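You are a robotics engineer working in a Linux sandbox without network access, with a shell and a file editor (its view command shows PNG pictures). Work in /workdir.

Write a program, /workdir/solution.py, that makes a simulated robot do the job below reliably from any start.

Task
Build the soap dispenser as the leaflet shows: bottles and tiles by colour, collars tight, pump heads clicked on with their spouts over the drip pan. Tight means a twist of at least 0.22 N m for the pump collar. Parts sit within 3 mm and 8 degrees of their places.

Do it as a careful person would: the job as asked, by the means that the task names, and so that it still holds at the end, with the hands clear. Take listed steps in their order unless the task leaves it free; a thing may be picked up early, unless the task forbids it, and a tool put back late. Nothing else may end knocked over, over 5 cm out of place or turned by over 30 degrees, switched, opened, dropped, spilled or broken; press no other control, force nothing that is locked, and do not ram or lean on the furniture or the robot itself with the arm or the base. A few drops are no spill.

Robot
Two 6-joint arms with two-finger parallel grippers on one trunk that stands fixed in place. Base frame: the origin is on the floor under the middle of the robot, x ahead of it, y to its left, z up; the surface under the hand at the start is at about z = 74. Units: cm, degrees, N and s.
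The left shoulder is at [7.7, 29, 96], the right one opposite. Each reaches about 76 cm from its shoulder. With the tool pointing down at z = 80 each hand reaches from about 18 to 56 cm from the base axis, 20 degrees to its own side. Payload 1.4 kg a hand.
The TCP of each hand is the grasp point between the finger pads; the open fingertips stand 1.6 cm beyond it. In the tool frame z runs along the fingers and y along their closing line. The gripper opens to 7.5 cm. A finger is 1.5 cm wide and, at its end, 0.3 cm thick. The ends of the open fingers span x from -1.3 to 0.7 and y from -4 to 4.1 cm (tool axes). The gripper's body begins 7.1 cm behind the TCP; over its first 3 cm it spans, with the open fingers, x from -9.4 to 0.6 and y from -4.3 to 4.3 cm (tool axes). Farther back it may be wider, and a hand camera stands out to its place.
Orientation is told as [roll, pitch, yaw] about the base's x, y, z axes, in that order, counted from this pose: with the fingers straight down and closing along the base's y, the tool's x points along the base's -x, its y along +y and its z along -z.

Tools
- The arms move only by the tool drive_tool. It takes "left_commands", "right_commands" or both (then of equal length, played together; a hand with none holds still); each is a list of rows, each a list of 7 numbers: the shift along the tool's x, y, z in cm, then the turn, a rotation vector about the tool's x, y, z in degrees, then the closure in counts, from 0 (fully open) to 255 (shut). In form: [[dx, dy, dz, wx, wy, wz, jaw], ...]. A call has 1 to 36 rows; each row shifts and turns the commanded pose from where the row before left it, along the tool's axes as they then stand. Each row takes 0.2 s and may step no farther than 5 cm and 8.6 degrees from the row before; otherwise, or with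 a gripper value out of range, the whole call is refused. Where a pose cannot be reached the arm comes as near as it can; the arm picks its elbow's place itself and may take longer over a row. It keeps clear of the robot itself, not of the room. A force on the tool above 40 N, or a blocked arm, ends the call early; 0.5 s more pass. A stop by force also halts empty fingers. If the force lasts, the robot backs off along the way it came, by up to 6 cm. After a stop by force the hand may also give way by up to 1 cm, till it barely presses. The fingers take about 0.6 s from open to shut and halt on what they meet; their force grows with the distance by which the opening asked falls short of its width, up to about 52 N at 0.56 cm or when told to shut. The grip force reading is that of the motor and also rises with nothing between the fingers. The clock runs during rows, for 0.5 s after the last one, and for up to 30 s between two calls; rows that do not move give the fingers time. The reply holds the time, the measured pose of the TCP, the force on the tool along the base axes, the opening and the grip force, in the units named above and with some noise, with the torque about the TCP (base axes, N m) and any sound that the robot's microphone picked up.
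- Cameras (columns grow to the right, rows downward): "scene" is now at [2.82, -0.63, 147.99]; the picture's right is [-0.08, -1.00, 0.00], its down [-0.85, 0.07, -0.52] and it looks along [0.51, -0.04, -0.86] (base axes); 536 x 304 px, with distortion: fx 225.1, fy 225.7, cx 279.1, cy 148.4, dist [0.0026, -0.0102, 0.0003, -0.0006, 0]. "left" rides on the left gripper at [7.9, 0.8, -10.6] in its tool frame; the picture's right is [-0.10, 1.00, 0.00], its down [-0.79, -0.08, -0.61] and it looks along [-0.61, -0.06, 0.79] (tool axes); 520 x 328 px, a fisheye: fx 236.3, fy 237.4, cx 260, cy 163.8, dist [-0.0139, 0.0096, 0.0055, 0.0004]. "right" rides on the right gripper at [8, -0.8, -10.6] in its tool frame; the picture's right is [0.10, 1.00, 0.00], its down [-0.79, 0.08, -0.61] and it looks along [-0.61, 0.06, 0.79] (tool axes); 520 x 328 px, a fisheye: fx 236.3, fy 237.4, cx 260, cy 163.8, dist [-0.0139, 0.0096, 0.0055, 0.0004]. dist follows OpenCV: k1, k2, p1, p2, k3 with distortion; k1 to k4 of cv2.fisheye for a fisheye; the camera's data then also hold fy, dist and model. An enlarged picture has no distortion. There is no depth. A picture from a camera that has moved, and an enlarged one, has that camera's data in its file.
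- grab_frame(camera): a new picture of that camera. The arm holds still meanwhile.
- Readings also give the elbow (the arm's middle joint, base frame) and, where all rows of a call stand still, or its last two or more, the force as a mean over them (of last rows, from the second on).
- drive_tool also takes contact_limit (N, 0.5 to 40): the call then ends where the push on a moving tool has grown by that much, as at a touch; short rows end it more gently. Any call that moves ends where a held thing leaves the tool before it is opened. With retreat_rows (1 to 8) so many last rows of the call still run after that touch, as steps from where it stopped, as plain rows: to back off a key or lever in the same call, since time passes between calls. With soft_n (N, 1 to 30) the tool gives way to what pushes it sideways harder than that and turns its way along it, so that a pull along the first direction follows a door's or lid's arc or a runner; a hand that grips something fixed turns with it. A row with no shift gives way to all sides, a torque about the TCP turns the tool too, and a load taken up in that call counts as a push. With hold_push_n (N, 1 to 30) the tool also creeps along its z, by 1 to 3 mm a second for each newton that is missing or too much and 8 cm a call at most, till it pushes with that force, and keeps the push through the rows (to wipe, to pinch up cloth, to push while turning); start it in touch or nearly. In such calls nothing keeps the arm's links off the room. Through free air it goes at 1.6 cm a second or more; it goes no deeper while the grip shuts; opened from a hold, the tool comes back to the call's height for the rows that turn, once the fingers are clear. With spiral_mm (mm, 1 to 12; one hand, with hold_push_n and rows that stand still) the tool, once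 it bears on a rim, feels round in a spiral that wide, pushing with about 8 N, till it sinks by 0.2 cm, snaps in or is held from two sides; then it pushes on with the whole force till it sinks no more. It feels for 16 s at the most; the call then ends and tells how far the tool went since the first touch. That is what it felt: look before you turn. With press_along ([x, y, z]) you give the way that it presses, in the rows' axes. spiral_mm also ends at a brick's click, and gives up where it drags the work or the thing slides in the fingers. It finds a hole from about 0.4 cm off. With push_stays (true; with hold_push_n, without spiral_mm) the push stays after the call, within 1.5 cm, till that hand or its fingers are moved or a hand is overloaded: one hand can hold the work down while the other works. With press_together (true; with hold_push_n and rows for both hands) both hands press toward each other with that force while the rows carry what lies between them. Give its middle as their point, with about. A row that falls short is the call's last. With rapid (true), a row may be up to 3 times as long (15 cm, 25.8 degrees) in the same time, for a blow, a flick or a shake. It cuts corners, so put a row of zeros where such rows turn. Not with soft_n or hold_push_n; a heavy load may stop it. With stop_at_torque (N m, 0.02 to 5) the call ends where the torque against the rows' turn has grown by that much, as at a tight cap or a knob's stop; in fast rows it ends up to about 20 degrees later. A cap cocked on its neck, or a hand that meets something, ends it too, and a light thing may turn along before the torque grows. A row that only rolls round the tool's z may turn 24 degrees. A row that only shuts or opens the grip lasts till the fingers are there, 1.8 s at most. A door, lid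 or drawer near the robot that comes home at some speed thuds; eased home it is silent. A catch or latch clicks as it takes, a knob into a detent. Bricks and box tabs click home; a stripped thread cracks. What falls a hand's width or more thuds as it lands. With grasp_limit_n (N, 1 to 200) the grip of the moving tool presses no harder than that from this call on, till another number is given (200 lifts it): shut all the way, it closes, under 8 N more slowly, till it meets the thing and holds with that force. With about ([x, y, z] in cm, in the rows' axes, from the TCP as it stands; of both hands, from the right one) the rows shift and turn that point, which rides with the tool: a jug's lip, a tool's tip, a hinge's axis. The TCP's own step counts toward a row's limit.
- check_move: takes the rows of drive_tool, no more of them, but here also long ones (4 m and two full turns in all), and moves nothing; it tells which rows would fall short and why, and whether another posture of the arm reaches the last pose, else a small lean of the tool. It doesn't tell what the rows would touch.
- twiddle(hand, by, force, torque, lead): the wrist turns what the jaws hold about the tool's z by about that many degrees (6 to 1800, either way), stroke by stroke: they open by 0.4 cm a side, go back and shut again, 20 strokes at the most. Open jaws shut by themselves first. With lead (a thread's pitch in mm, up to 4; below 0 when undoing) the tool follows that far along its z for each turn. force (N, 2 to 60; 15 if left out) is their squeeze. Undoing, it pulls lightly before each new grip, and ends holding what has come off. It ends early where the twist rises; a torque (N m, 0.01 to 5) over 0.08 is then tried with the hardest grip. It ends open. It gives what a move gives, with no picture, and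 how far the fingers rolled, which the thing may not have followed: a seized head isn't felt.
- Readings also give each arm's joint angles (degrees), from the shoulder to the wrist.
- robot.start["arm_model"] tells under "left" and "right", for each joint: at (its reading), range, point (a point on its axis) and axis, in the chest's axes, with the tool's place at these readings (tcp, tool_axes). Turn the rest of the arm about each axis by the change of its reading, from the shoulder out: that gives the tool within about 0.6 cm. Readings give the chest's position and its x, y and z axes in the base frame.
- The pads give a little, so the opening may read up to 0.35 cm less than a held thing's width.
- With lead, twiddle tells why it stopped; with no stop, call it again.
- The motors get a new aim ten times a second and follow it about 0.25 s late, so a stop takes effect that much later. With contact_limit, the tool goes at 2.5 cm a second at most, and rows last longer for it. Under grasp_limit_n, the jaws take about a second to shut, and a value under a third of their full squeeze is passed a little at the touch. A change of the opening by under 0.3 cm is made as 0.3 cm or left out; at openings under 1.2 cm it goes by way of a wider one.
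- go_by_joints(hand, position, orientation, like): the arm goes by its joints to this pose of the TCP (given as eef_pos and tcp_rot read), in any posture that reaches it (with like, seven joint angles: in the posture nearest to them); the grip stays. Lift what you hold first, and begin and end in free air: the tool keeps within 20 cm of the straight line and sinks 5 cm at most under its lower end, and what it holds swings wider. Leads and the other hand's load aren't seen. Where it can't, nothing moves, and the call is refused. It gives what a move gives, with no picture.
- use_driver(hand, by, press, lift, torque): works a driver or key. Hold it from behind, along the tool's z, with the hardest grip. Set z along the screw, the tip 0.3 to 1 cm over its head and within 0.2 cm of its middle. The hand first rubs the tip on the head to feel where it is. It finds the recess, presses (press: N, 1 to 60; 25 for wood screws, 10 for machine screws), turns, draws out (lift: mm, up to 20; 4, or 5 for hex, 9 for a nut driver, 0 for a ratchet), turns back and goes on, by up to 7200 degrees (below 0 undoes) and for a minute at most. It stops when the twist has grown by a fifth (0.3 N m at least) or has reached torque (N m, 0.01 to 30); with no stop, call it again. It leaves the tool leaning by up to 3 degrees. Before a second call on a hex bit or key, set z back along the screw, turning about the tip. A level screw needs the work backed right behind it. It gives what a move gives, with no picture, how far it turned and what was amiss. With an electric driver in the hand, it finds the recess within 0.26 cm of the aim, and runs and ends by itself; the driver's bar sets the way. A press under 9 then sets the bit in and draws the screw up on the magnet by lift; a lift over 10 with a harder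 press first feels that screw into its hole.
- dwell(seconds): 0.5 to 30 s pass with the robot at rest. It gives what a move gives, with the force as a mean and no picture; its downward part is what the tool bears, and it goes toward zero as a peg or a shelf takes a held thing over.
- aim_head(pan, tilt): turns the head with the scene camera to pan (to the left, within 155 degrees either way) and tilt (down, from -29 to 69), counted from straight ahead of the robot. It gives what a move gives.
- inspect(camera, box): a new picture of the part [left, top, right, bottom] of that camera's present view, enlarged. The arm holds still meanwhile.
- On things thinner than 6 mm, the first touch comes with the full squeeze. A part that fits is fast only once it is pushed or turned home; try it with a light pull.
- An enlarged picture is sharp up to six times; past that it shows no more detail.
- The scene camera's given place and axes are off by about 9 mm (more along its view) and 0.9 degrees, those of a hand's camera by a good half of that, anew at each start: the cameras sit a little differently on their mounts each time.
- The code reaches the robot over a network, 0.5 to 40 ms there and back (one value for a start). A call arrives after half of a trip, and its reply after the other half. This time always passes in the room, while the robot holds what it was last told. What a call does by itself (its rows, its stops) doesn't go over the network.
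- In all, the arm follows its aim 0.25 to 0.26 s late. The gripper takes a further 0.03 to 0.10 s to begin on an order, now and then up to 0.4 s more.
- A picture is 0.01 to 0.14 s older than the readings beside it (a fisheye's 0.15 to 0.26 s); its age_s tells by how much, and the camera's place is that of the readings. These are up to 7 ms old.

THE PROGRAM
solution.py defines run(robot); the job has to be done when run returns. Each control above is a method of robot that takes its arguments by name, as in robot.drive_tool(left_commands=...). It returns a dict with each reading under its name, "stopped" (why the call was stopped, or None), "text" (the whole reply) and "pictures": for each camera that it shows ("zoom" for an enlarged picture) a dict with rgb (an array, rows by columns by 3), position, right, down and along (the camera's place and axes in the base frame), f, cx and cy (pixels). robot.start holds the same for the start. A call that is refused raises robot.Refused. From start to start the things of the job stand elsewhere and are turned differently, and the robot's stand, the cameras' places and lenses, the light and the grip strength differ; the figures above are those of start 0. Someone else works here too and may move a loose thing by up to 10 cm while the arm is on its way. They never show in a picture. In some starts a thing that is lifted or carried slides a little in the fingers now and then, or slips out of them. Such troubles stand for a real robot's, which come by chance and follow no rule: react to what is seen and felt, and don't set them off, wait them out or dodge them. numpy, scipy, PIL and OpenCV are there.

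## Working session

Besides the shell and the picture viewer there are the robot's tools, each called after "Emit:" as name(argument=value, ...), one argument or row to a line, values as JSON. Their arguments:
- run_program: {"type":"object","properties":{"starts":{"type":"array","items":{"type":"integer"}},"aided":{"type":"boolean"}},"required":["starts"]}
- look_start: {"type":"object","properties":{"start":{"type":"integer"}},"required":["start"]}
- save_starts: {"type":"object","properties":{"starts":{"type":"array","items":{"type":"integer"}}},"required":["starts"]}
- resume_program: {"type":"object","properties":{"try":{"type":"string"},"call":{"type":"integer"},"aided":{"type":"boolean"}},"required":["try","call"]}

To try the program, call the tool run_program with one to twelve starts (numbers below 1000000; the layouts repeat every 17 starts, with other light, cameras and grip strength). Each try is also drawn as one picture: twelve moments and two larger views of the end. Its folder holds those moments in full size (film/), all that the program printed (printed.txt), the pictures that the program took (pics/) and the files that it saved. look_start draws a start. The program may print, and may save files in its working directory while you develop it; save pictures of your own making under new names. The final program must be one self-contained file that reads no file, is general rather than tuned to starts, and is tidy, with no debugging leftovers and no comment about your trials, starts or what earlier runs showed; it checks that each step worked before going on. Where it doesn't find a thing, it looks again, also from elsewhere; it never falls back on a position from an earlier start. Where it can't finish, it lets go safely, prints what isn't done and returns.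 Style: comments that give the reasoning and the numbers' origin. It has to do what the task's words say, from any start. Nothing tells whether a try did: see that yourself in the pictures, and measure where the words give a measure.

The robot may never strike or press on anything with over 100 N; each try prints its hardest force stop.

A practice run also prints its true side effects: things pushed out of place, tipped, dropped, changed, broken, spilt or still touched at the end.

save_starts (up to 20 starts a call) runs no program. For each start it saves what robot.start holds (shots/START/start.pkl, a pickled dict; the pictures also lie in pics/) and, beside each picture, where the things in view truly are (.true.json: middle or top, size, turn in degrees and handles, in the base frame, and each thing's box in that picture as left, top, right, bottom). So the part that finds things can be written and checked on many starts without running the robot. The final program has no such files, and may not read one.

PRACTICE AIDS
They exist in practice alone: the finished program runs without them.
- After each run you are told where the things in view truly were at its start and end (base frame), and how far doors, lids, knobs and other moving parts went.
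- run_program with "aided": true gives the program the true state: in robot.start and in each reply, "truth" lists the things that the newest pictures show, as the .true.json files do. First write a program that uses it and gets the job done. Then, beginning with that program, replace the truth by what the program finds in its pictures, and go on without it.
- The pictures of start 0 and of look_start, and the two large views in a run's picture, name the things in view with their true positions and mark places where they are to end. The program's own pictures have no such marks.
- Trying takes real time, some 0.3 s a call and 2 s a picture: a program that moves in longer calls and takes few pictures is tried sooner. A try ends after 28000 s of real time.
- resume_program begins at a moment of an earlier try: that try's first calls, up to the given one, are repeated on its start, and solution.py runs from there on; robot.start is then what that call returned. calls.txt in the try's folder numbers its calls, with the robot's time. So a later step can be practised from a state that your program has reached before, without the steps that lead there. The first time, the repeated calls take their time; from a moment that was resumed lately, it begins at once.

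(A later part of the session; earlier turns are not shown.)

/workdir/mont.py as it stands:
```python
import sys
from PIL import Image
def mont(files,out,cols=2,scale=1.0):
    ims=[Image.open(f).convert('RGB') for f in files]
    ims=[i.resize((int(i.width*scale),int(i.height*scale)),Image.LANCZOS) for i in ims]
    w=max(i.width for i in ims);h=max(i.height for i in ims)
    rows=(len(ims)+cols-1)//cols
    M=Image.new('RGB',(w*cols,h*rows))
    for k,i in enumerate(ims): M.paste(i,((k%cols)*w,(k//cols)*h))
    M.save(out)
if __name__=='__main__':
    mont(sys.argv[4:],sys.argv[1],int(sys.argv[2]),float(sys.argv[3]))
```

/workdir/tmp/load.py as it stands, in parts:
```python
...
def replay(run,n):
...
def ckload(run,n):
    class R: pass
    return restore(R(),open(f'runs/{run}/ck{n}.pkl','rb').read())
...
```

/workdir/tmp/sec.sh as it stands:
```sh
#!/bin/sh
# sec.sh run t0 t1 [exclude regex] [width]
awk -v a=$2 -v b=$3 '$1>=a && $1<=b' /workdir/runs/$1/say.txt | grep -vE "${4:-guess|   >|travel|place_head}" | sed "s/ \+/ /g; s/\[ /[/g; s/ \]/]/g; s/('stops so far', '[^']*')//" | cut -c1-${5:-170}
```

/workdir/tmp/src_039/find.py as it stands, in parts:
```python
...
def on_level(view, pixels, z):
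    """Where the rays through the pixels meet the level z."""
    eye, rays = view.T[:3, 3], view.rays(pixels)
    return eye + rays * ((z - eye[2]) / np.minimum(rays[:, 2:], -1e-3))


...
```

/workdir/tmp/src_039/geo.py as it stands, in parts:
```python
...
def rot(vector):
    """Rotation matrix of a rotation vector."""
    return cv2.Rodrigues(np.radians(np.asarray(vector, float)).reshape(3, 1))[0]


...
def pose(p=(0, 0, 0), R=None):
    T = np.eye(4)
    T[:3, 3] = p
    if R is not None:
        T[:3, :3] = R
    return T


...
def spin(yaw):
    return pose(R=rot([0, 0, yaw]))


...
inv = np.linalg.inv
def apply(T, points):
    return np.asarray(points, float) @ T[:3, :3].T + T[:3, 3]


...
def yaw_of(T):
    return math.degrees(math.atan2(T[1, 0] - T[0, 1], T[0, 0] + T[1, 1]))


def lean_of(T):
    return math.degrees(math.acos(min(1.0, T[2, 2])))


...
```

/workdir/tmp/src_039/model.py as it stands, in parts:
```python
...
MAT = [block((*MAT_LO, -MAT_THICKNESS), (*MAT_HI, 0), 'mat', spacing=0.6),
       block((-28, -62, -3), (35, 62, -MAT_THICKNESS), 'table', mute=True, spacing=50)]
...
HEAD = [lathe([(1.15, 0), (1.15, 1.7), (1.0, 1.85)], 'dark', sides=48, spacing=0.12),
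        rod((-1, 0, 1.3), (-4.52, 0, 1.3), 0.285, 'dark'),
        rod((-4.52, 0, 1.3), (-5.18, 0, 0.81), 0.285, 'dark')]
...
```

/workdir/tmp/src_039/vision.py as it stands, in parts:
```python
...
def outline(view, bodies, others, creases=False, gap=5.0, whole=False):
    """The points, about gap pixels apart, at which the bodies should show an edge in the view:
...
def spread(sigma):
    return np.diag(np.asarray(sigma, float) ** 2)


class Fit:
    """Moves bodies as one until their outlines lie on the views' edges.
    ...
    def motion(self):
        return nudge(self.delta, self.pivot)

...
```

```bash
cd /workdir/runs/039_start212 && python3 ../../mont.py /workdir/tmp/m.png 1 1.0 f364.jpg f369.jpg f374.jpg; grep -n "^HEAD\b\|^HEAD =" -A6 ../../src/model.py; grep -n "MAT_LO" ../../src/model.py
```

```text
96:HEAD = [lathe([(1.15, 0), (1.15, 1.7), (1.0, 1.85)], 'dark', sides=48, spacing=0.12),
97-        rod((-1, 0, 1.3), (-4.52, 0, 1.3), 0.285, 'dark'),
98-        rod((-4.52, 0, 1.3), (-5.18, 0, 0.81), 0.285, 'dark')]
99-
100-
101-# The hand, in the tool's frame. A finger's sections: z, x of its slanted edge, and the y of its
102-# inner and outer face counted from its pad.
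61:MAT_THICKNESS, MAT_LO, MAT_HI = 0.9, (-24.7, -38.7), (7.7, 38.2)
71:MAT = [block((*MAT_LO, -MAT_THICKNESS), (*MAT_HI, 0), 'mat', spacing=0.6),
```

View /workdir/tmp/m.png

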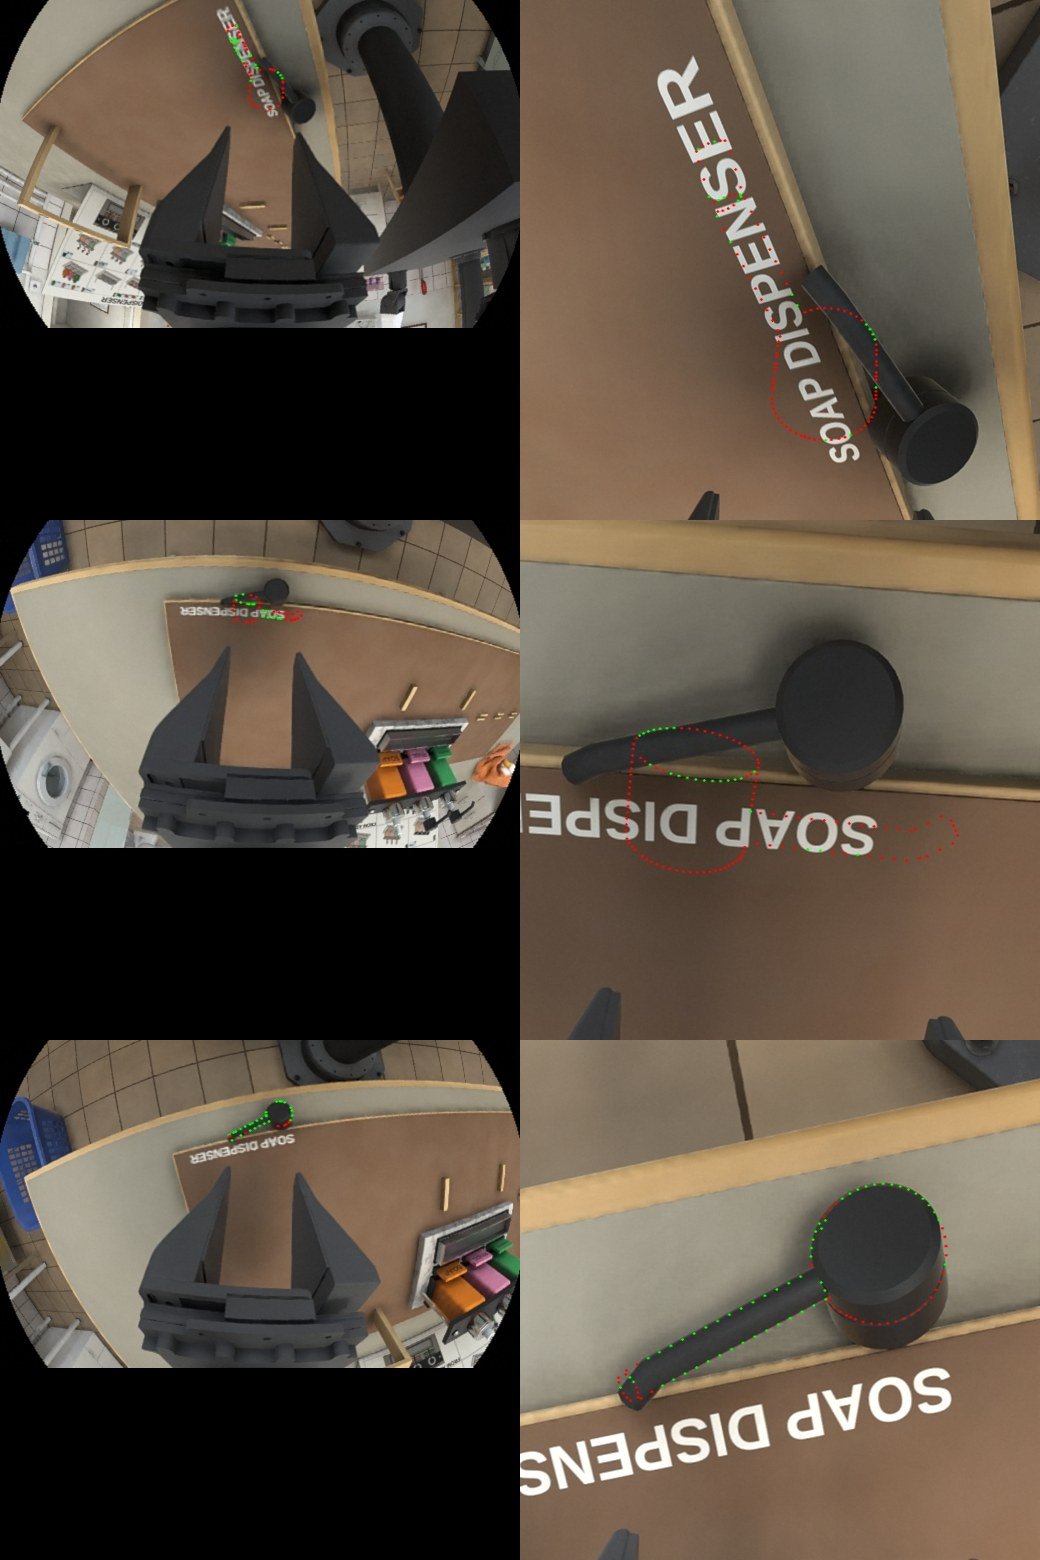

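```bash
cd /workdir && cat tmp/load.py; sed -n 1,100p src/model.py; ls tmp/*.py shots | head -80
```

```text
import os; os.environ['OMP_NUM_THREADS']='1'; os.environ['OPENBLAS_NUM_THREADS']='1'
import json
for f in ('src/geo.py','src/vision.py','src/model.py','src/parts.py','src/find.py','src/hand.py','src/job.py','src/build.py','src/debug.py','tmp/dbg.py','tmp/ba.py'): exec(compile(open(f).read(),f,'exec'))
def note(*a,**k): pass
class FakeRobot:
    def __init__(s,st):
        s.start=pickle.load(open(f'shots/{st}/start.pkl','rb')); tr={}
        for c in('scene','left','right'):
            for t in json.load(open(f'shots/{st}/pics/000_{c}.true.json'))['things']: tr[(t['name'],round(t['centre'][0]),round(t['centre'][1]))]=t
        s.truth=list(tr.values())
import glob
def replay(run,n):
    a=pickle.load(open(f'runs/{run}/f{n:03d}.pkl','rb')); V=[]
    for call,meta,T in a['views']:
        fs=sorted((x for x in glob.glob(f'runs/{run}/pics/*.png') if not os.path.basename(x).startswith('000')),key=lambda x:int(os.path.basename(x).split('_')[0]))
        cs=[int(l.split()[0]) for l in open(f'runs/{run}/calls.txt') if 'grab' in l or 'inspect' in l]
        f=[fs[len(fs)-len(cs)+cs.index(call)]]
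        V.append(View(dict(meta,rgb=cv2.imread(f[0])[...,::-1]),T))
    dec=lambda B:[(eval(k),T) for k,T in B]
    return V,dec(a['bodies']),dec(a['others']),a['pivot'],a['prior']
def ckload(run,n):
    class R: pass
    return restore(R(),open(f'runs/{run}/ck{n}.pkl','rb').read())
def cks(run,word): return [int(l.split()[2]) for l in open(f'runs/{run}/say.txt') if 'CHECKPOINT' in l and word in l]


# ----------------------------------------------------------------------------
# The kit's shapes (cm), measured in enlarged pictures from many sides
# ----------------------------------------------------------------------------

def block(lo, hi, paint, **more):
    return Solid([(x, y, z) for x in (lo[0], hi[0]) for y in (lo[1], hi[1]) for z in (lo[2], hi[2])],
                 paint, **more)


def lathe(profile, paint, at=(0, 0), sides=36, **more):
    """An upright round solid through the given (radius, height) pairs."""
    turns = np.arange(sides) * 2 * np.pi / sides
    return Solid([(at[0] + r * math.cos(t), at[1] + r * math.sin(t), z) for r, z in profile for t in turns],
                 paint, **more)


def rod(a, b, radius, paint):
    """A round bar between two points of the x-z plane."""
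    a, b = np.array(a, float), np.array(b, float)
    up = np.cross((b - a) / np.linalg.norm(b - a), [0, 1, 0])
    return Solid([p + radius * (math.cos(t) * up + [0, math.sin(t), 0])
                  for p in (a, b) for t in np.arange(16) * np.pi / 8], paint)


def rounded(lo, hi, radius, paint):
    """A block with rounded edges."""
    q = np.radians([0, 30, 60, 90])
    octant = [(math.cos(a) * math.cos(b), math.sin(a) * math.cos(b), math.sin(b)) for a in q for b in q[:3]]
    middle, half = (np.array(hi) + lo) / 2, (np.array(hi) - lo) / 2
    return Solid([middle + np.array([i, j, k]) * (half - radius + radius * np.array(d))
                  for d in octant + [(0, 0, 1)] for i in (-1, 1) for j in (-1, 1) for k in (-1, 1)], paint)


def hole(radius, z, y=0.0):
    """A hole in a level face. Only its rim counts, as anything may show through it."""
    return lathe([(radius, z - 0.01), (radius, z + 0.01)], 'other', (0, y))


def board(low, high, **more):
    """The leaflet between two heights. It is an A3 sheet that leans back by 30 degrees."""
    return Solid([(z * math.tan(math.radians(30)) + x, y, z) for z in (low, high) for x in (0, 0.3)
                  for y in (21.1, -21.1)], 'white', spacing=0.6, **more)


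def fence(x, y, half_x, half_y, wall, height, lead):
    """Four dark walls on the base round a rectangle, with a lead-in along their inner top edge."""
    top = BASE_TOP + height
    section = [(0, BASE_TOP), (wall, BASE_TOP), (wall, top), (lead, top), (0, top - 2 * lead)]
    walls = []
    for s in (-1, 1):
        walls.append([(x + s * (half_x + d), y + e * (half_y + wall), z) for d, z in section for e in (-1, 1)])
        walls.append([(x + e * (half_x + wall), y + s * (half_y + d), z) for d, z in section for e in (-1, 1)])
    return [Solid(corners, 'dark') for corners in walls]


# The kit's frame: origin on the mat under the middle socket, x to the back, y to the left.
BASE_TOP, PITCH, SLOT_X, PAN_X, POST_Y = 1.55, 6.6, -3.8, -7.1, 10.4
SOCKET_Y = (PITCH, 0.0, -PITCH)
MAT_THICKNESS, MAT_LO, MAT_HI = 0.9, (-24.7, -38.7), (7.7, 38.2)
SHOULDER, BOTTLE_TOP = 8.0, 10.6
RACK_TOP, RACK_HOLES = 10.6, (5.5, 0.0, -5.5)

BASE = [rounded((-9.7, -11.62, 0), (3.35, 11.62, BASE_TOP), 0.33, 'marble'),
        *fence(PAN_X, 0, 1.68, 9.08, 0.3, 0.38, 0.1),
        *(wall for y in SOCKET_Y for wall in fence(0, y, 2.35, 2.35, 0.4, 1.4, 0.125)),
        *(wall for y in SOCKET_Y for wall in fence(SLOT_X, y, 0.3, 2.25, 0.3, 0.8, 0.1)),
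        *(lathe([(0.39, BASE_TOP), (0.39, 10.6), (0.24, 10.75)], 'chrome', (0, y), 20)
          for y in (POST_Y, -POST_Y))]
MAT = [block((*MAT_LO, -MAT_THICKNESS), (*MAT_HI, 0), 'mat', spacing=0.6),
       block((-28, -62, -3), (35, 62, -MAT_THICKNESS), 'table', mute=True, spacing=50)]
RACK = [block((-1.55, -9, RACK_TOP - 0.6), (1.55, 9, RACK_TOP), 'wood'),
        *(block((-1.55, y - 0.39, 0), (1.55, y + 0.39, RACK_TOP - 0.6), 'wood') for y in (8.61, -8.61))]
LEAFLET = [board(0, 12), board(12, 32, mute=True)]
YOKE_STAND = [block((-2.15, y - 0.37, -0.9), (2.15, y + 0.37, 0), 'wood', mute=True) for y in (-7.45, 7.45)]
TILE_STAND = [block((x - 0.2, -1.5, 0), (x + 0.2, 1.5, 0.7), 'wood') for x in (-0.6, 0.6)]

# Each part's frame has its origin under its middle and stands as the part does when built in.
# The insert's origin is under its flange; the head's is under its hub, the spout along -x.
DOT = {c: [lathe([(1.2, 0), (1.2, 0.01)], c)] for c in COLOURS}
TILE = {c: [block((-0.25, -2.2, 0), (0.25, 2.2, 2.97), c, spacing=0.12)] for c in COLOURS}
BOTTLE = {c: [rounded((-2.29, -2.29, 0), (2.29, 2.29, SHOULDER - 0.03), 0.5, c),
              lathe([(1.24, SHOULDER - 0.03), (1.24, BOTTLE_TOP - 0.03)], c, spacing=0.12)] for c in COLOURS}
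# The pan's walls mirror the mat, so only its rim can be relied on.
PAN = [block((-1.6, -9, 1.47), (1.6, 9, 1.5), 'steel'), block((-1.59, -8.99, 0), (1.59, 8.99, 1.47), 'other', mute=True)]
YOKE = [block((-2.1, -11.4, 0), (2.1, 11.4, 0.8), 'dark'), *(hole(1.4, 0.8, y) for y in SOCKET_Y),
        *(hole(0.525, 0.8, y) for y in (POST_Y, -POST_Y))]
INSERT = [lathe([(0.08, -9.85), (0.21, -9.55), (0.21, -3.75)], 'white', sides=16),
          lathe([(0.21, -3.75), (0.75, -2.8), (0.75, 0)], 'white', spacing=0.12),
          lathe([(1.17, 0), (1.17, 0.2)], 'white'),
          lathe([(0.6, 0.2), (0.6, 1.6)], 'white', spacing=0.1),
          lathe([(0.35, 1.6), (0.35, 2.95), (0.27, 3.05)], 'white', sides=20, spacing=0.1)]
COLLAR = [lathe([(1.645, 0), (1.645, 1.95), (1.62, 2)], 'chrome', sides=64, spacing=0.12),
          hole(0.66, 2), hole(1.3, 0)]
HEAD = [lathe([(1.15, 0), (1.15, 1.7), (1.0, 1.85)], 'dark', sides=48, spacing=0.12),
        rod((-1, 0, 1.3), (-4.52, 0, 1.3), 0.285, 'dark'),
        rod((-4.52, 0, 1.3), (-5.18, 0, 0.81), 0.285, 'dark')]


tmp/aid.py
tmp/ba.py
tmp/chk.py
tmp/ck.py
tmp/dbg.py
tmp/e.py
tmp/e1.py
tmp/e10.py
tmp/e11.py
tmp/e12.py
tmp/e2.py
tmp/e3.py
tmp/e4.py
tmp/e5.py
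tmp/e6.py
tmp/e7.py
tmp/e8.py
tmp/e9.py
tmp/ed.py
tmp/explib.py
tmp/geo_old.py
tmp/load.py
tmp/p.py
tmp/reach.py
tmp/rect.py
tmp/shapes.py
tmp/t1.py
tmp/t10.py
tmp/t11.py
tmp/t12.py
tmp/t13.py
tmp/t14.py
tmp/t15.py
tmp/t16.py
tmp/t17.py
tmp/t18.py
tmp/t19.py
tmp/t2.py
tmp/t20.py
tmp/t21.py
tmp/t22.py
tmp/t23.py
tmp/t24.py
tmp/t25.py
tmp/t26.py
tmp/t27.py
tmp/t28.py
tmp/t29.py
tmp/t3.py
tmp/t30.py
tmp/t31.py
tmp/t32.py
tmp/t33.py
tmp/t34.py
tmp/t35.py
tmp/t36.py
tmp/t37.py
tmp/t4.py
tmp/t40.py
tmp/t41.py
tmp/t5.py
tmp/t6.py
tmp/t7.py
tmp/t8.py
tmp/t9.py
tmp/x.py
tmp/x1.py
tmp/x2.py

shots:
0
1
10
11
12
13
14
15
16
2
```

```bash
cd /workdir && cat src/vision.py
```

```text
# ----------------------------------------------------------------------------
# Seeing: solids are projected into pictures and moved until their outlines fit
# ----------------------------------------------------------------------------

# Typical colours (RGB). Only ratios across an edge are used, so exposure and colour cast drop
# out. None stands for a look that cannot be foretold (mirrors, holes, the room).
PAINTS = dict(other=None, chrome=None, mat=(140, 102, 74), table=(165, 158, 136),
              marble=(190, 188, 180), dark=(56, 56, 58), green=(55, 150, 80), pink=(225, 135, 175),
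              orange=(230, 130, 48), white=(205, 205, 205), wood=(205, 172, 110),
              steel=(165, 165, 165))
COLOURS = ('green', 'pink', 'orange')
PAINT = {name: i for i, name in enumerate(PAINTS)}
# How much a surface's brightness and its two colour ratios vary with shading (logarithms).
SHADING = np.array([0.35, 0.09, 0.09])


def tint(rgb):
    """Brightness, red/green and blue/green as logarithms; the 12 calms the grain in the dark."""
    c = np.log(np.asarray(rgb, np.float32) + 12)
    return np.stack([c.mean(-1), c[..., 0] - c[..., 1], c[..., 2] - c[..., 1]], -1)


TINTS = np.array([tint(c) if c else [np.nan] * 3 for c in PAINTS.values()])


class Solid:
    """A convex solid, with points spread along its edges. A mute one only hides things."""

    def __init__(self, corners, paint, mute=False, spacing=0.25):
        self.corners = np.asarray(corners, float)
        self.paint, self.mute = PAINT[paint], mute
        hull = ConvexHull(self.corners)
        faces = hull.equations
        self.planes = np.unique(faces.round(6), axis=0)
        self.box = np.array(list(itertools.product(*zip(self.corners.min(0), self.corners.max(0)))))
        self.middle = self.box.mean(0)
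        self.radius = np.linalg.norm(self.corners - self.middle, axis=1).max()
        f, k = np.nonzero(hull.neighbors > np.arange(len(faces))[:, None])
        g = hull.neighbors[f, k]
        bent = (faces[f, :3] * faces[g, :3]).sum(1) < 0.99999
        f, g, k = f[bent], g[bent], k[bent]
        a, b = hull.simplices[f, (k + 1) % 3], hull.simplices[f, (k + 2) % 3]
        length = np.linalg.norm(self.corners[b] - self.corners[a], axis=1)
        count = np.maximum(1, (length / spacing).round().astype(int))
        edge = np.repeat(np.arange(len(a)), count)
        self.share = (np.concatenate([np.arange(n) for n in count]) + 0.5) / count[edge]
        self.ends = a[edge], b[edge]
        step = self.corners[b[edge]] - self.corners[a[edge]]
        self.points = self.corners[a[edge]] + self.share[:, None] * step
        self.tangents = step / length[edge, None]
        self.lengths = (length / count)[edge]
        self.normals = faces[f[edge], :3], faces[g[edge], :3]
        self.sharp = (self.normals[0] * self.normals[1]).sum(1) < 0.6

    def hit(self, eye, rays):
        """How far along each unit ray the solid is met (inf for a miss)."""
        depth = np.full(len(rays), np.inf)
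        to = self.middle - eye
        near = np.nonzero(to @ to - np.maximum(rays @ to, 0) ** 2 < self.radius ** 2)[0]
        if len(near):
            slope = rays[near] @ self.planes[:, :3].T
            slope[np.abs(slope) < 1e-9] = 1e-9
            t = -(self.planes[:, :3] @ eye + self.planes[:, 3]) / slope
            enter = np.where(slope < 0, t, -np.inf).max(1)
            leave = np.where(slope > 0, t, np.inf).min(1)
            depth[near] = np.where((enter < leave) & (enter > 0), enter, np.inf)
        return depth

    def distance(self, points):
        """How far the points lie outside the solid (somewhat more off its edges)."""
        return (points @ self.planes[:, :3].T + self.planes[:, 3]).max(-1)


def clearance(points, bodies, enough=2.0):
    """For each set of points (sets x points x 3): its distance from the bodies, up to enough."""
    flat = points.reshape(-1, 3)
    gap = np.full(len(flat), enough)
    for solids, T in bodies:
        corners = apply(T, np.vstack([s.box for s in solids]))
        near = np.nonzero(((flat > corners.min(0) - enough) & (flat < corners.max(0) + enough)).all(1))[0]
        local = apply(inv(T), flat[near])
        for s in solids if len(near) else ():
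            close = ((local > s.box[0] - enough) & (local < s.box[-1] + enough)).all(1)
            gap[near[close]] = np.minimum(gap[near[close]], s.distance(local[close]))
    return gap.reshape(points.shape[:-1]).min(-1)


def cast(bodies, eye, rays):
    """Distance to, paint of and number of the first body (solids, pose) along each ray."""
    depth = np.full(len(rays), np.inf)
    paint, owner = np.zeros(len(rays), int), np.full(len(rays), -1)
    for n, (solids, T) in enumerate(bodies):
        local_eye, local_rays = apply(inv(T), eye), rays @ T[:3, :3]
        for solid in solids:
            d = solid.hit(local_eye, local_rays)
            first = d < depth
            depth[first], paint[first], owner[first] = d[first], solid.paint, n
    return depth, paint, owner


class View:
    """A picture with its lens; T is the camera's pose (x right, y down, z along the view)."""

    def __init__(self, picture, T=None):
        self.rgb = np.ascontiguousarray(picture['rgb'])
        self.image = cv2.GaussianBlur(self.rgb.astype(np.float32), (0, 0), 0.7)
        u, _, vt = np.linalg.svd(np.array([picture[k] for k in ('right', 'down', 'along')], float).T)
        self.T = pose(picture['position'], u @ vt) if T is None else T
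        self.focal = np.array([picture['f'], picture.get('fy', picture['f'])], float)
        self.centre = np.array([picture['cx'], picture['cy']], float) - 0.5  # to pixel middles
        self.fisheye = picture.get('model') == 'fisheye'
        self.dist = np.array(picture.get('dist', np.zeros(5)), float)
        self.size = np.array(self.rgb.shape[1::-1])

    def project(self, points):
        P = apply(inv(self.T), points)
        k = self.dist
        if self.fisheye:
            r = np.hypot(P[..., 0], P[..., 1]) + 1e-9
            t = np.arctan2(r, P[..., 2])
            t = t * (1 + t ** 2 * (k[0] + t ** 2 * (k[1] + t ** 2 * (k[2] + t ** 2 * k[3]))))
            return P[..., :2] * (t / r)[..., None] * self.focal + self.centre
        x, y = np.moveaxis(P[..., :2] / np.maximum(P[..., 2:], 1e-3), -1, 0)
        r2 = np.minimum(x * x + y * y, 2.5)
        gain = 1 + r2 * (k[0] + r2 * (k[1] + r2 * k[4]))
        xy = np.stack([x * gain + 2 * k[2] * x * y + k[3] * (r2 + 2 * x * x),
                       y * gain + 2 * k[3] * x * y + k[2] * (r2 + 2 * y * y)], -1)
        return xy * self.focal + self.centre

    def rays(self, pixels):
        """Unit directions (base frame) through pixels."""
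        xy = (np.asarray(pixels, float).reshape(-1, 2) - self.centre) / self.focal
        k = self.dist
        if self.fisheye:
            t = bent = np.linalg.norm(xy, axis=1) + 1e-9
            for _ in range(8):
                t = bent / (1 + t ** 2 * (k[0] + t ** 2 * (k[1] + t ** 2 * (k[2] + t ** 2 * k[3]))))
            d = np.c_[xy * (np.sin(t) / bent)[:, None], np.cos(t)]
        else:
            if k.any():
                xy = cv2.undistortPoints(xy[:, None], np.eye(3), k)[:, 0]
            d = np.c_[xy, np.ones(len(xy))]
        return (d / np.linalg.norm(d, axis=1)[:, None]) @ self.T[:3, :3].T

    def shows(self, pixels, margin=3):
        inside = ((pixels > margin) & (pixels < self.size - 1 - margin)).all(-1)
        if self.fisheye:  # the picture is black outside a circle as wide as itself
            inside &= np.linalg.norm(pixels - self.centre, axis=-1) < self.size[0] / 2 - 12
        return inside


def outline(view, bodies, others, creases=False, gap=5.0, whole=False):
    """The points, about gap pixels apart, at which the bodies should show an edge in the view:
    their rims, and on request the creases between two faces and what lies off the picture."""
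    eye, parts = view.T[:3, 3], []
    for n, (solids, T) in enumerate(bodies):
        local_eye = apply(inv(T), eye)
        for s in solids:
            if s.mute:
                continue
            sight = s.points - local_eye
            a, b = ((normal * sight).sum(1) for normal in s.normals)
            crease = creases & s.sharp & (a < 0) & (b < 0)
            k = np.nonzero((a * b < 0) | crease)[0]
            out = s.normals[0][k] * np.abs(b[k, None]) - s.normals[1][k] * (a * np.sign(b))[k, None]
            parts.append(np.c_[apply(T, s.points[k]), s.tangents[k] @ T[:3, :3].T, out @ T[:3, :3].T,
                               s.lengths[k], np.tile([s.paint, n], (len(k), 1)), crease[k]])
    rows = np.vstack(parts)
    rows = rows[view.shows(view.project(rows[:, :3])) | whole]
    P, out = rows[:, :3], rows[:, 6:9] / np.linalg.norm(rows[:, 6:9], axis=1)[:, None]
    uv = view.project(P)
    along = (view.project(P + 0.01 * rows[:, 3:6]) - uv) / 0.01
    span = np.linalg.norm(along, axis=1) + 1e-9
    across = np.c_[along[:, 1], -along[:, 0]] / span[:, None]
    across *= np.sign(((view.project(P + 0.01 * out) - uv) * across).sum(1))[:, None]
    # Thin the points out where they crowd in the picture.
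    run = np.floor(np.cumsum(np.minimum(span * rows[:, 9] / gap, 1)))
    keep = np.diff(run, prepend=0) > 0
    rows, uv, across = rows[keep], uv[keep], across[keep]
    n = len(rows)
    if n:
        probes = np.vstack([uv - 0.3 * across, uv - 2 * across, uv + 0.7 * across, uv + 2.5 * across])
        depth, paint, owner = (a.reshape(4, n) for a in cast(bodies + others, eye, view.rays(probes)))
        distance = np.linalg.norm(rows[:, :3] - eye, axis=1)
        own = rows[:, 10].astype(int)
        rim = (paint[2] != own) & (depth[2] > distance - 0.25)
        crease = (owner[2] == rows[:, 11]) & (np.abs(depth[[0, 2]] - distance).max(0) < 0.15)
        keep = ((paint[0] == own) & (paint[1] == own) & (owner[0] == rows[:, 11]) & (paint[2] == paint[3])
                & (depth[0] > distance - 0.6) & np.where(rows[:, 12] > 0, crease, rim))
        rows, uv, across, beyond = rows[keep], uv[keep], across[keep], paint[2][keep]
    else:
        beyond = np.zeros(0, int)
    return dict(points=rows[:, :3], uv=uv, across=across, paint=rows[:, 10].astype(int),
                beyond=beyond, body=rows[:, 11].astype(int), crease=rows[:, 12] > 0)


def edge_marks(view, edges, reach):
    """For each outline point and each pixel step across it (-reach..reach): how well the picture
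    shows the expected edge there (0..1), and that edge's exact offset."""
    steps = np.arange(-reach - 3, reach + 4, dtype=np.float32)
    line = edges['uv'][:, None] + steps[:, None] * edges['across'][:, None]
    side = edges['across'][:, None, ::-1] * [1, -1]
    colour = sum(cv2.remap(view.image, (line + k * side).astype(np.float32), None, cv2.INTER_LINEAR,
                           borderMode=cv2.BORDER_REPLICATE) for k in (-1.5, 0, 1.5)) / 3
    slope = np.linalg.norm(colour[:, 2:] - colour[:, :-2], axis=2)
    before, here, after = slope[:, 1:-3], slope[:, 2:-2], slope[:, 3:-1]
    peak = (here >= before) & (here > after) & view.shows(line[:, 3:-3])
    offset = steps[3:-3] + np.clip(0.5 * (after - before) / (2 * here - before - after + 1e-6), -0.5, 0.5)
    tints = tint(colour)
    inner, outer = tints[:, 1:-5], tints[:, 5:-1]
    expected = TINTS[edges['beyond']] - TINTS[edges['paint']]
    contrast = ((expected / SHADING) ** 2).sum(1)
    known = np.nan_to_num(contrast) > 2
    weights = np.nan_to_num(expected / SHADING ** 2 / np.maximum(contrast, 1e-6)[:, None])
    right_way = np.clip((((outer - inner) * weights[:, None]).sum(2) - 0.1) / 0.35, 0, 1)
    # The inner side should have about the solid's own colour, whatever lies beyond it.
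    unlike = np.linalg.norm((np.array([inner, outer]) - TINTS[edges['paint']][:, None]) / [1.3, 0.4, 0.4], axis=3)
    like = np.clip(2 - 1.2 * np.nan_to_num(unlike), 0.15, 1)
    marks = np.clip((here - 4) / 14, 0, 1) * like[0] * np.where(known[:, None], right_way, 0.7)
    # A crease is a fainter step between two shades of the solid's colour.
    crease = edges['crease']
    marks[crease] = (0.8 * np.clip((here - 2) / 6, 0, 1) * like[0] * like[1])[crease]
    # A vivid solid is told by its hue alone (1 for its own, 0 for grey), which light and shade hardly
    # change. Gloss can pale a face to 0.2, so a rim also has to have the background's hue beyond it.
    vivid = np.isin(edges['paint'], [PAINT[c] for c in COLOURS])
    hue = TINTS[edges['paint'][vivid], None, 1:]
    inside, outside, background = ((x[vivid, :, 1:] * hue).sum(2) / (hue ** 2).sum(2)
                                   for x in (inner, outer, TINTS[edges['beyond'], None]))
    rim = (np.clip((inside - outside - 0.08) / 0.17, 0, 1) * np.clip((inside - 0.1) / 0.2, 0, 1) * np.clip((0.85 - outside) / 0.2, 0, 1)
           * np.clip((np.nan_to_num(background, nan=0.15) + 0.5 - outside) / 0.35, 0.3, 1))
    fold = np.clip((np.minimum(inside, outside) - 0.05) / 0.15, 0, 1) * np.clip((np.maximum(inside, outside) - 0.4) / 0.2, 0, 1)
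    marks[vivid] = np.clip((here[vivid] - 2) / 8, 0, 1) * np.where(crease[vivid, None], 0.9 * fold, rim)
    return peak * marks, offset


def nudge(delta, pivot):
    """The motion by delta (cm, degrees) in the frame pivot, as a transform of the base frame."""
    return pivot @ twist(delta) @ inv(pivot)


def sensitivity(view, edges, pivot):
    """Pixels that each outline point moves across its edge per unit of nudge."""
    return np.stack([((view.project(apply(nudge(0.01 * unit, pivot), edges['points'])) - edges['uv'])
                      * edges['across']).sum(1) / 0.01 for unit in np.eye(6)], 1)


def spread(sigma):
    return np.diag(np.asarray(sigma, float) ** 2)


class Fit:
    """Moves bodies as one until their outlines lie on the views' edges.

    prior is the covariance of that motion in the frame pivot. Results: motion; cov; support, the
    share of the expected rim that is there; weakest, that share among the edges that fix the worst
    fixed sideways shift (a long thing's ends); shown, the points that should be in view;
    count, those that were found; score, to compare fits.
    """
    PIXEL_ERROR = 2.0  # an edge is good to half a pixel, but the 16 or so points along it err alike

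    def __init__(self, views, bodies, others, pivot, prior, small=False, rounds=3, tries=3000):
        # A small part needs its creases too, as a glossy face can look like the background.
        self.caution = 0.008 if small else 0.004
        self.pivot, self.delta, self.cov = pivot, np.zeros(6), prior
        self.support = self.weakest = self.count = self.score = 0
        self.firmness = np.linalg.inv(prior + 1e-10 * np.eye(6))
        for n in range(rounds):
            moved = [(solids, self.motion @ T) for solids, T in bodies]
            seen = [(v, outline(v, moved, others, small)) for v in views]
            self.seen = seen = [(v, e) for v, e in seen if len(e['uv'])]
            self.shown = sum(len(e['uv']) for _, e in seen)
            if self.shown < 8:
                self.score, self.cov = 0, prior
                return
            J = np.vstack([sensitivity(v, e, self.motion @ pivot) for v, e in seen])
            scatter = np.percentile(np.sqrt(np.einsum('ij,jk,ik->i', J, prior, J)), 85)
            reach = int(np.clip(3 * scatter + 3, 5, (60, 12, 5)[min(n, 2)]))
            marks, offsets = (np.vstack(x) for x in zip(*(edge_marks(v, e, reach) for v, e in seen)))
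            starts = self.search(J, marks, prior, tries) if n == 0 else [np.zeros(6)]
            widths = (3, 2, 1.4, 1, 1) if n < 2 else (1.2, 1, 0.8, 0.8)
            best = max((self.settle(J, marks, offsets, step, widths) for step in starts),
                       key=lambda result: result[0])
            self.score, step, self.cov, clarity = best
            self.found = clarity > 0.2
            self.clarity, self.J = clarity, J  #DBG
            self.delta = self.delta + step
        rim = ~np.concatenate([e['crease'] for _, e in seen])
        self.support, self.count = self.found[rim].sum() / max(rim.sum(), 1), int(self.found.sum())
        expected, there = (rows.T @ rows + np.eye(2) for rows in (J[rim, :2], J[rim & (clarity > 0.27), :2]))
        self.weakest = np.linalg.eigvals(np.linalg.solve(expected, there)).real.min()

    @property
    def motion(self):
        return nudge(self.delta, self.pivot)

    def search(self, J, marks, prior, tries):
        """Good starting motions: random ones are scored, and the best are varied ever less."""
        rng = np.random.default_rng(0)
        some = rng.permutation(len(J))[:300]
        J, marks = J[some].astype(np.float32), marks[some].astype(np.float32)
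        reach = marks.shape[1] // 2
        root = np.linalg.cholesky(prior + 1e-10 * np.eye(6))
        # Later rounds vary each direction by about the same number of pixels.
        stiffness = J.T @ J / len(J)
        pool = np.vstack([np.zeros(6), rng.standard_normal((tries, 6)) @ root.T])
        for width in (max(reach / 8, 2.5), max(reach / 14, 2), 2, 1.5):
            blurred = np.zeros((len(J), 2 * reach + 3), np.float32)
            for k in range(-int(2 * width), int(2 * width) + 1):
                lo, hi = max(0, k), 2 * reach + 1 + min(0, k)
                part = blurred[:, 1 + lo:1 + hi]
                np.maximum(part, marks[:, lo - k:hi - k] * math.exp(-0.5 * (k / width) ** 2), out=part)
            where = np.clip(np.rint(pool.astype(np.float32) @ J.T) + reach + 1, 0, 2 * reach + 2)
            score = blurred[np.arange(len(J)), where.astype(int)].mean(1)
            score -= self.caution * np.einsum('ij,jk,ik->i', pool, self.firmness, pool)
            best = pool[np.argsort(-score)[:40]]
            vary = np.linalg.cholesky(np.linalg.inv(3 * self.firmness + 3 * stiffness / width ** 2))
            pool = np.repeat(best, tries // 80, axis=0)
            pool = np.vstack([best, pool + rng.standard_normal(pool.shape) @ vary.T])
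        return [np.zeros(6), *best[[0, 3, 10, 25, 39]]]

    def settle(self, J, marks, offsets, step, widths):
        """Least squares on the likeliest edge near each point, with ever less tolerance."""
        rows = np.arange(len(J))
        for width in widths:
            miss = offsets - (J @ step)[:, None]
            likely = marks / (1 + (miss / (1.5 * width)) ** 2) ** 2
            pick = likely.argmax(1)
            w = likely[rows, pick]
            scale = 1 / self.PIXEL_ERROR ** 2
            cov = np.linalg.inv(self.firmness + scale * (J.T * w) @ J)
            step = cov @ (scale * (J.T * w) @ offsets[rows, pick] - self.firmness @ self.delta)
        total = self.delta + step
        clarity = (marks * (np.abs(offsets - (J @ step)[:, None]) < 1.5)).max(1)
        return w.mean() - self.caution * total @ self.firmness @ total, step, cov, clarity
```

```bash
cd /workdir && cat > tmp/h1.py <<'EOF'
exec(open('tmp/load.py').read())
run='039_start212'
job=ckload(run,756)
V=[replay(run,n)[0][1] for n in (364,369,374)]
others=job.scenery
best=[]
for tilt in (0,12,24,35):
  for yaw in (100,110):
    T=pose((28.6,-38.6,74.3))@pose(R=rot([0,-tilt,0]))@spin(yaw)
    for s in ([.6,.6,.5,10,10,10],[.3,.3,.3,5,5,5],[.2,.2,.2,3,3,3]):
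        f=Fit(V,[(HEAD,T)],others,pose(T[:3,3]),spread(s),small=True); T=f.motion@T
    K=inv(job.kit)@T
    print(tilt,yaw,K[:3,3],K[:3,2],yaw_of(K),lean_of(K),f.support,f.score, apply(K,(-5.18,0,0.81)))
print(job.kit[:3,3],yaw_of(job.kit))
# lettering
v=V[1]
for v,px in ((V[0],[(658-520,72),(697-520,57),(838-520,466),(860-520,455)]),(V[2],[(950-520,1368-1040),(945-520,1408-1040)])):
    print(apply(inv(job.kit),on_level(v,np.array(px,float),job.kit[2,3])))
EOF
python3 tmp/h1.py; cat tmp/e12.py | head -40
```

```text
0 100 [-25.75 -27.73  -0.32] [-0.5  -0.15  0.86] 104.37733061474354 31.18427795608413 0.6347517730496454 0.3658906233034458 [-24.84 -32.86   0.26]
0 110 [-26.2  -27.82  -0.41] [-0.18 -0.1   0.98] 105.36345104685866 11.891520066419815 0.4188679245283019 0.2672929431168841 [-24.95 -32.88   0.14]
12 100 [-25.75 -27.73  -0.32] [-0.5  -0.15  0.86] 104.37418222234851 31.198009137271203 0.6347517730496454 0.36734381105372843 [-24.84 -32.86   0.26]
12 110 [-25.75 -27.73  -0.32] [-0.5  -0.15  0.86] 104.37814089021663 31.193623772969065 0.6312056737588653 0.3654792351508386 [-24.84 -32.86   0.26]
24 100 [-25.75 -27.73  -0.32] [-0.5  -0.15  0.85] 104.38443153568478 31.253213814743003 0.6334519572953736 0.3657626135183583 [-24.83 -32.86   0.26]
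24 110 [-25.75 -27.73  -0.32] [-0.5  -0.15  0.85] 104.38198694942136 31.2565550756023 0.6334519572953736 0.3661539786013432 [-24.83 -32.86   0.26]
35 100 [-25.75 -27.72  -0.32] [-0.5  -0.15  0.85] 104.38392707170183 31.258499090365476 0.6298932384341637 0.36404732807937284 [-24.83 -32.86   0.26]
35 110 [-25.75 -27.73  -0.32] [-0.5  -0.15  0.85] 104.38357098637408 31.25607238323505 0.6298932384341637 0.3659362211235391 [-24.83 -32.86   0.26]
[ 53.55 -10.28  74.9 ] 1.5451971424430893
[[-23.59 -37.02   0.  ]
 [-24.32 -37.01   0.  ]
 [-23.56 -26.61   0.  ]
 [-24.3  -26.88   0.  ]]
[[-24.17 -26.79   0.  ]
 [-23.45 -27.     0.  ]]
def run(robot):
    job = Job(robot); truth_setup(job, robot.start['truth']); data = dict(start=robot.start, head=[], hand=[])
    for h in job.hands: job.travel(h, tool((27, h.side * 47, 101), 0, 5))
    r = robot.aim_head(pan=0, tilt=60); data['aim'] = r
    data['whole'] = robot.grab_frame(camera='scene')
    v = View(data['whole']['pictures']['scene'])
    uv = v.project(np.array([(19, 58, 74), (19, -58, 74), (74, 50, 86), (74, -50, 86)]))
    lo, hi = uv.min(0), uv.max(0)
    size = ((hi - lo) / (3, 2) / v.size).max() * v.size
    lo = (lo + hi) / 2 - size * (1.5, 1)
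    for j in range(2):
        for i in range(3):
            a = lo + size * (i, j)
            data['head'].append(robot.inspect(camera='scene', box=[*map(float, a - 0.02 * size), *map(float, a + 1.02 * size)]))
    for h in job.hands:
        job.travel(h, tool((30, h.side * 32, 101), 0, -8))
        data['hand'].append((h.name, h.pose, h.mount, robot.grab_frame(camera=h.name)))
    pickle.dump(data, open('data.pkl', 'wb'))
```

```bash
cd /workdir && cat tmp/dbg.py | head -40; cat >> tmp/h1.py <<'EOF'
ims=[]
for v in V:
    im=v.rgb.copy()
    e=outline(v,[(HEAD,T)],others,True,3)
    for u in e['uv']: cv2.circle(im,tuple(np.rint(u*16).astype(int)),12,(0,255,0),-1,cv2.LINE_AA,4)
    e=outline(v,[(MAT,job.kit)],[(HEAD,T)],True,3)
    for u in e['uv']: cv2.circle(im,tuple(np.rint(u*16).astype(int)),20,(255,0,0),-1,cv2.LINE_AA,4)
    ims.append((255*(im/255)**0.6).astype(np.uint8))
    U=T
    for s in ([.3,.3,.3,8,8,5],[.2,.2,.2,3,3,3]):
        f=Fit([v],[(HEAD,U)],others,pose(U[:3,3]),spread(s),small=True); U=f.motion@U
    K=inv(job.kit)@U
    print(K[:3,3],K[:3,2],yaw_of(K),lean_of(K),f.support,f.score, apply(K,(-5.18,0,0.81)))
cv2.imwrite('tmp/m.png',np.hstack(ims)[...,::-1])
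EOF
python3 tmp/h1.py | tail -3
```

```text
import pickle, sys
np.set_printoptions(precision=2, suppress=True, linewidth=200)
def draw(fit, k=0, scale=1, pad=None):
    v, e = fit.seen[k]
    n0 = sum(len(x['uv']) for _, x in fit.seen[:k])
    im = cv2.resize(v.rgb, None, fx=scale, fy=scale, interpolation=cv2.INTER_CUBIC)
    for i, u in enumerate(e['uv']):
        c = (0, 255, 0) if fit.found[n0 + i] else (255, 0, 0)
        cv2.circle(im, tuple(np.rint(((u + 0.5) * scale - 0.5) * 16).astype(int)), 14, c, -1, cv2.LINE_AA, 4)
    return im
def sheet(ims, name, cols=3):
    h = max(i.shape[0] for i in ims); w = max(i.shape[1] for i in ims)
    M = np.zeros((h * ((len(ims) + cols - 1) // cols), w * cols, 3), np.uint8)
    for k, i in enumerate(ims): M[k // cols * h:k // cols * h + i.shape[0], k % cols * w:k % cols * w + i.shape[1]] = i
    cv2.imwrite(name, M[..., ::-1])
def readpose(r, h):
    return pose(r[h + '_eef_pos'], rpy(*r[h + '_tcp_rot']) @ DOWN)
def shots(path):
    """groups of pictures taken at one arm pose"""
    out = []; last = None
    for l in pickle.load(open(path, 'rb')):
        r = l['r']
        if 'left_eef_pos' in r: last = r
        if l['tag'] == 'start': start = r; continue
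        for c, p in r.get('pictures', {}).items():
            if c != 'zoom' or not out or np.linalg.norm(p['position'] - out[-1]['pics'][-1]['position']) > 0.5:
                out.append(dict(cam=c if c != 'zoom' else l.get('cam'), r=last, pics=[], start=start))
            out[-1]['pics'].append(p)
    return out
[-25.82 -27.63  -0.35] [-0.48 -0.16  0.86] 104.41960781181972 30.19361722521351 0.7613636363636364 0.5069783081235582 [-24.87 -32.76   0.16]
[-25.74 -27.75  -0.5 ] [-0.48 -0.11  0.87] 104.55141815351035 29.485520269270594 0.7 0.5097991136367193 [-24.84 -32.86   0.26]
[-25.73 -27.73  -0.33] [-0.52 -0.15  0.84] 104.60003511331905 32.53064986286974 0.8415841584158416 0.5144192947538846 [-24.82 -32.86   0.3 ]
```

View /workdir/tmp/m.png

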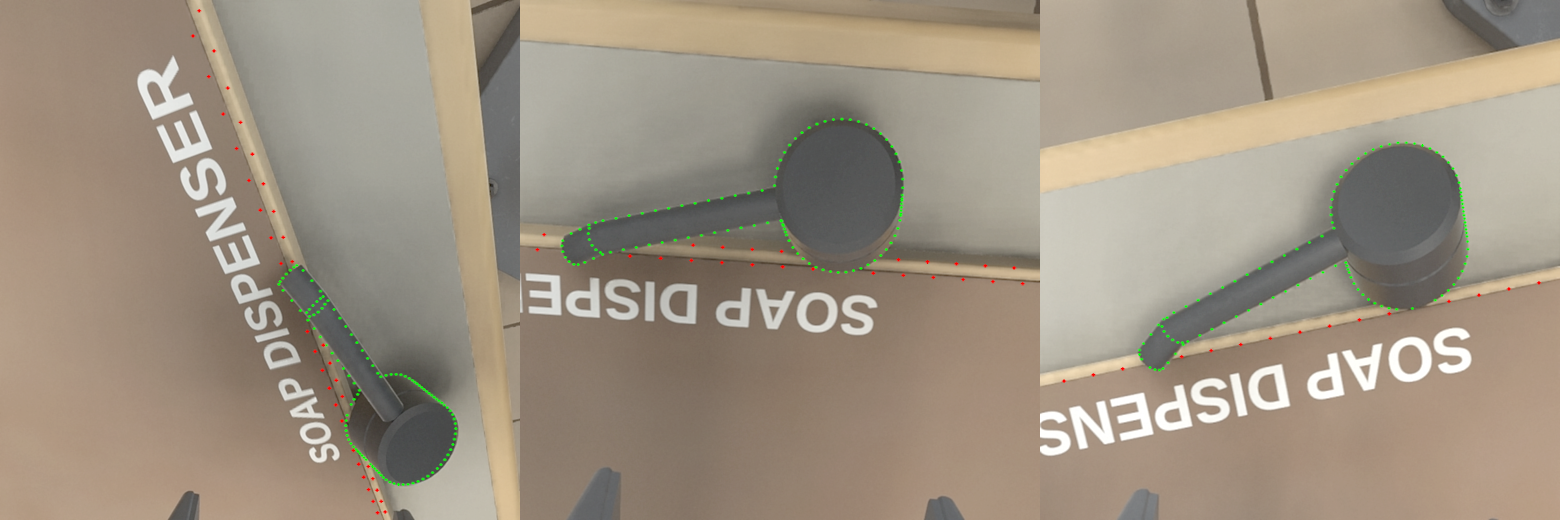

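```bash
cd /workdir && tmp/sec.sh 039_start213 227 239 "guess|place_head|locate|fit" 330; grep -h SLID runs/039*/say.txt | sed "s/ \+/ /g" | tr '\n' ';'; grep -c BLOCKED runs/039*/say.txt | tr '\n' ' '; sed -n 1,75p src/geo.py
```

```text
228 > l 7 [43.26 24.1 85.13] lag [-0.02 0.05 0.03] [0.02 0.04 -0.19] F [1.08 -0.7 0.76] M [0.05 0.03 0.04] w 4.13 0.0 
228 pick miss [-0.04 -0.03 0.05] 0.21 
230 > l 2 [43.32 24.02 85.13] lag [0.04 -0.07 0.04] [0.11 0.09 -0.29] F [-0.46 0.07 0.4] M [0.01 0.02 0.] w 2.35 28.8 {'grasp_limit_n': 30} 
231 > l 6 [43.35 24.04 88.48] lag [0.1 0.04 -0.14] [0.12 0.12 -0.29] F [3.7 0.1 0.9] M [0. -0.01 0.02] w 0.0 45.5 stopped in row 5 (left hand): the held thing left the tool; the commanded pose is now the measured one ('stopped in row 5 (left hand)', 'the held thing left the tool; the commanded pose is now the measured one') 
231 TROUBLE pink bottle the pink bottle slipped out of the fingers 
233 > l 6 [43.36 24.05 92.36] lag [-0. 0.02 -0.12] [0.07 -0.02 -0.] F [-1.72 -0.03 -2.1] M [0.01 -0.03 0.] w 0.0 45.3 
234 > r 3 [27.11 -47.11 101.] lag [0.02 -0.15 -0.03] [-0.2 0.04 -0.26] F [0.78 -0.04 0.08] M [-0.03 0.05 -0.03] w 5.97 0.0 
234 CHECKPOINT 172 pink bottle cpu 97.56 
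234 travel left [27. 47. 101.] rise 0 lack 0.1 
238 > l 14 [27.07 47.02 100.99] lag [0.06 -0. -0.01] [0.16 0. -0.1] F [3.55 2.29 1.53] M [-0.02 0.01 -0.04] w 0.0 45.1 
238 FOUND pink bottle [43.05 23.8 74.9] 37.01 0.18 
238 ===== pink bottle left final True tilts 10.15 10.0 cost 4.09 [46.54 5.34 76.45] 
238 travel left [42.91 23.76 89.09] rise 0 lack 0.1 
921 SLID [-0.03 -0.01 -0.01 0.2 2.03 -0.59] ;458 SLID [-0.1 -0.03 0.02 -0.29 4.99 -0.11] ;460 SLID [-0.2 -0.02 0.31 0.08 -2.76 0.14] ;1203 SLID [ 0.19 -0. -0.28 -0.66 -0.73 -1.01] ;509 SLID [-0.1 -0.01 0.01 -0.55 0.58 0.22] ;864 SLID [ 0.11 -0.01 0.04 -0.79 1.32 -0.33] ;189 SLID [-0.12 0. -0.01 -0.04 4.83 -0.07] ;373 SLID [-0.31 0.01 0.16 -0.44 0.2 0.07] ;247 SLID [-0.35 -0.02 -0.26 0.51 -0.11 0.37] ;466 SLID [-0.34 -0. 0.01 0.35 -0.49 0.43] ;runs/039_start204/say.txt:1 runs/039_start206/say.txt:0 runs/039_start207/say.txt:1 runs/039_start209/say.txt:0 runs/039_start210/say.txt:1 runs/039_start212/say.txt:2 runs/039_start213/say.txt:0 runs/039_start215/say.txt:0 runs/039_start219/say.txt:0 runs/039_start220/say.txt:0 import itertools
import math

import cv2
import numpy as np
from scipy.spatial import ConvexHull


# ----------------------------------------------------------------------------
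# Poses (4 x 4 matrices; cm and degrees) and the arm's joints
# ----------------------------------------------------------------------------

DOWN = np.diag([-1.0, 1.0, -1.0])  # the tool's axes at roll, pitch and yaw 0


def rot(vector):
    """Rotation matrix of a rotation vector."""
    return cv2.Rodrigues(np.radians(np.asarray(vector, float)).reshape(3, 1))[0]


def rotvec(R):
    """Rotation vector of a rotation matrix (or of a stack of them)."""
    w = np.stack([R[..., 2, 1] - R[..., 1, 2], R[..., 0, 2] - R[..., 2, 0], R[..., 1, 0] - R[..., 0, 1]], -1)
    sine = np.linalg.norm(w, axis=-1) + 1e-12
    return w * (np.degrees(np.arctan2(sine, np.trace(R, axis1=-2, axis2=-1) - 1)) / sine)[..., None]


def rpy(roll, pitch, yaw):
    return rot([0, 0, yaw]) @ rot([0, pitch, 0]) @ rot([roll, 0, 0])


def pose(p=(0, 0, 0), R=None):
    T = np.eye(4)
    T[:3, 3] = p
    if R is not None:
        T[:3, :3] = R
    return T


def twist(delta):
    """The pose of a shift and a rotation vector, given as six numbers."""
    return pose(delta[:3], rot(delta[3:]))


def untwist(T):
    return np.concatenate([T[..., :3, 3], rotvec(T[..., :3, :3])], -1)


def lever(arm):
    """Turns a small motion about one point into the same motion about a point arm farther on."""
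    A = np.eye(6)
    A[:3, 3:] = np.radians(np.cross(np.eye(3), arm)).T
    return A


def spin(yaw):
    return pose(R=rot([0, 0, yaw]))


def up(height):
    return pose((0, 0, height))


inv = np.linalg.inv


def apply(T, points):
    return np.asarray(points, float) @ T[:3, :3].T + T[:3, 3]


def tool(p, yaw=0.0, tilt=0.0):
    """A tool pose with a level closing line; tilt swings the fingers from down toward ahead."""
    return pose(p, rpy(0, -tilt, yaw) @ DOWN)
```

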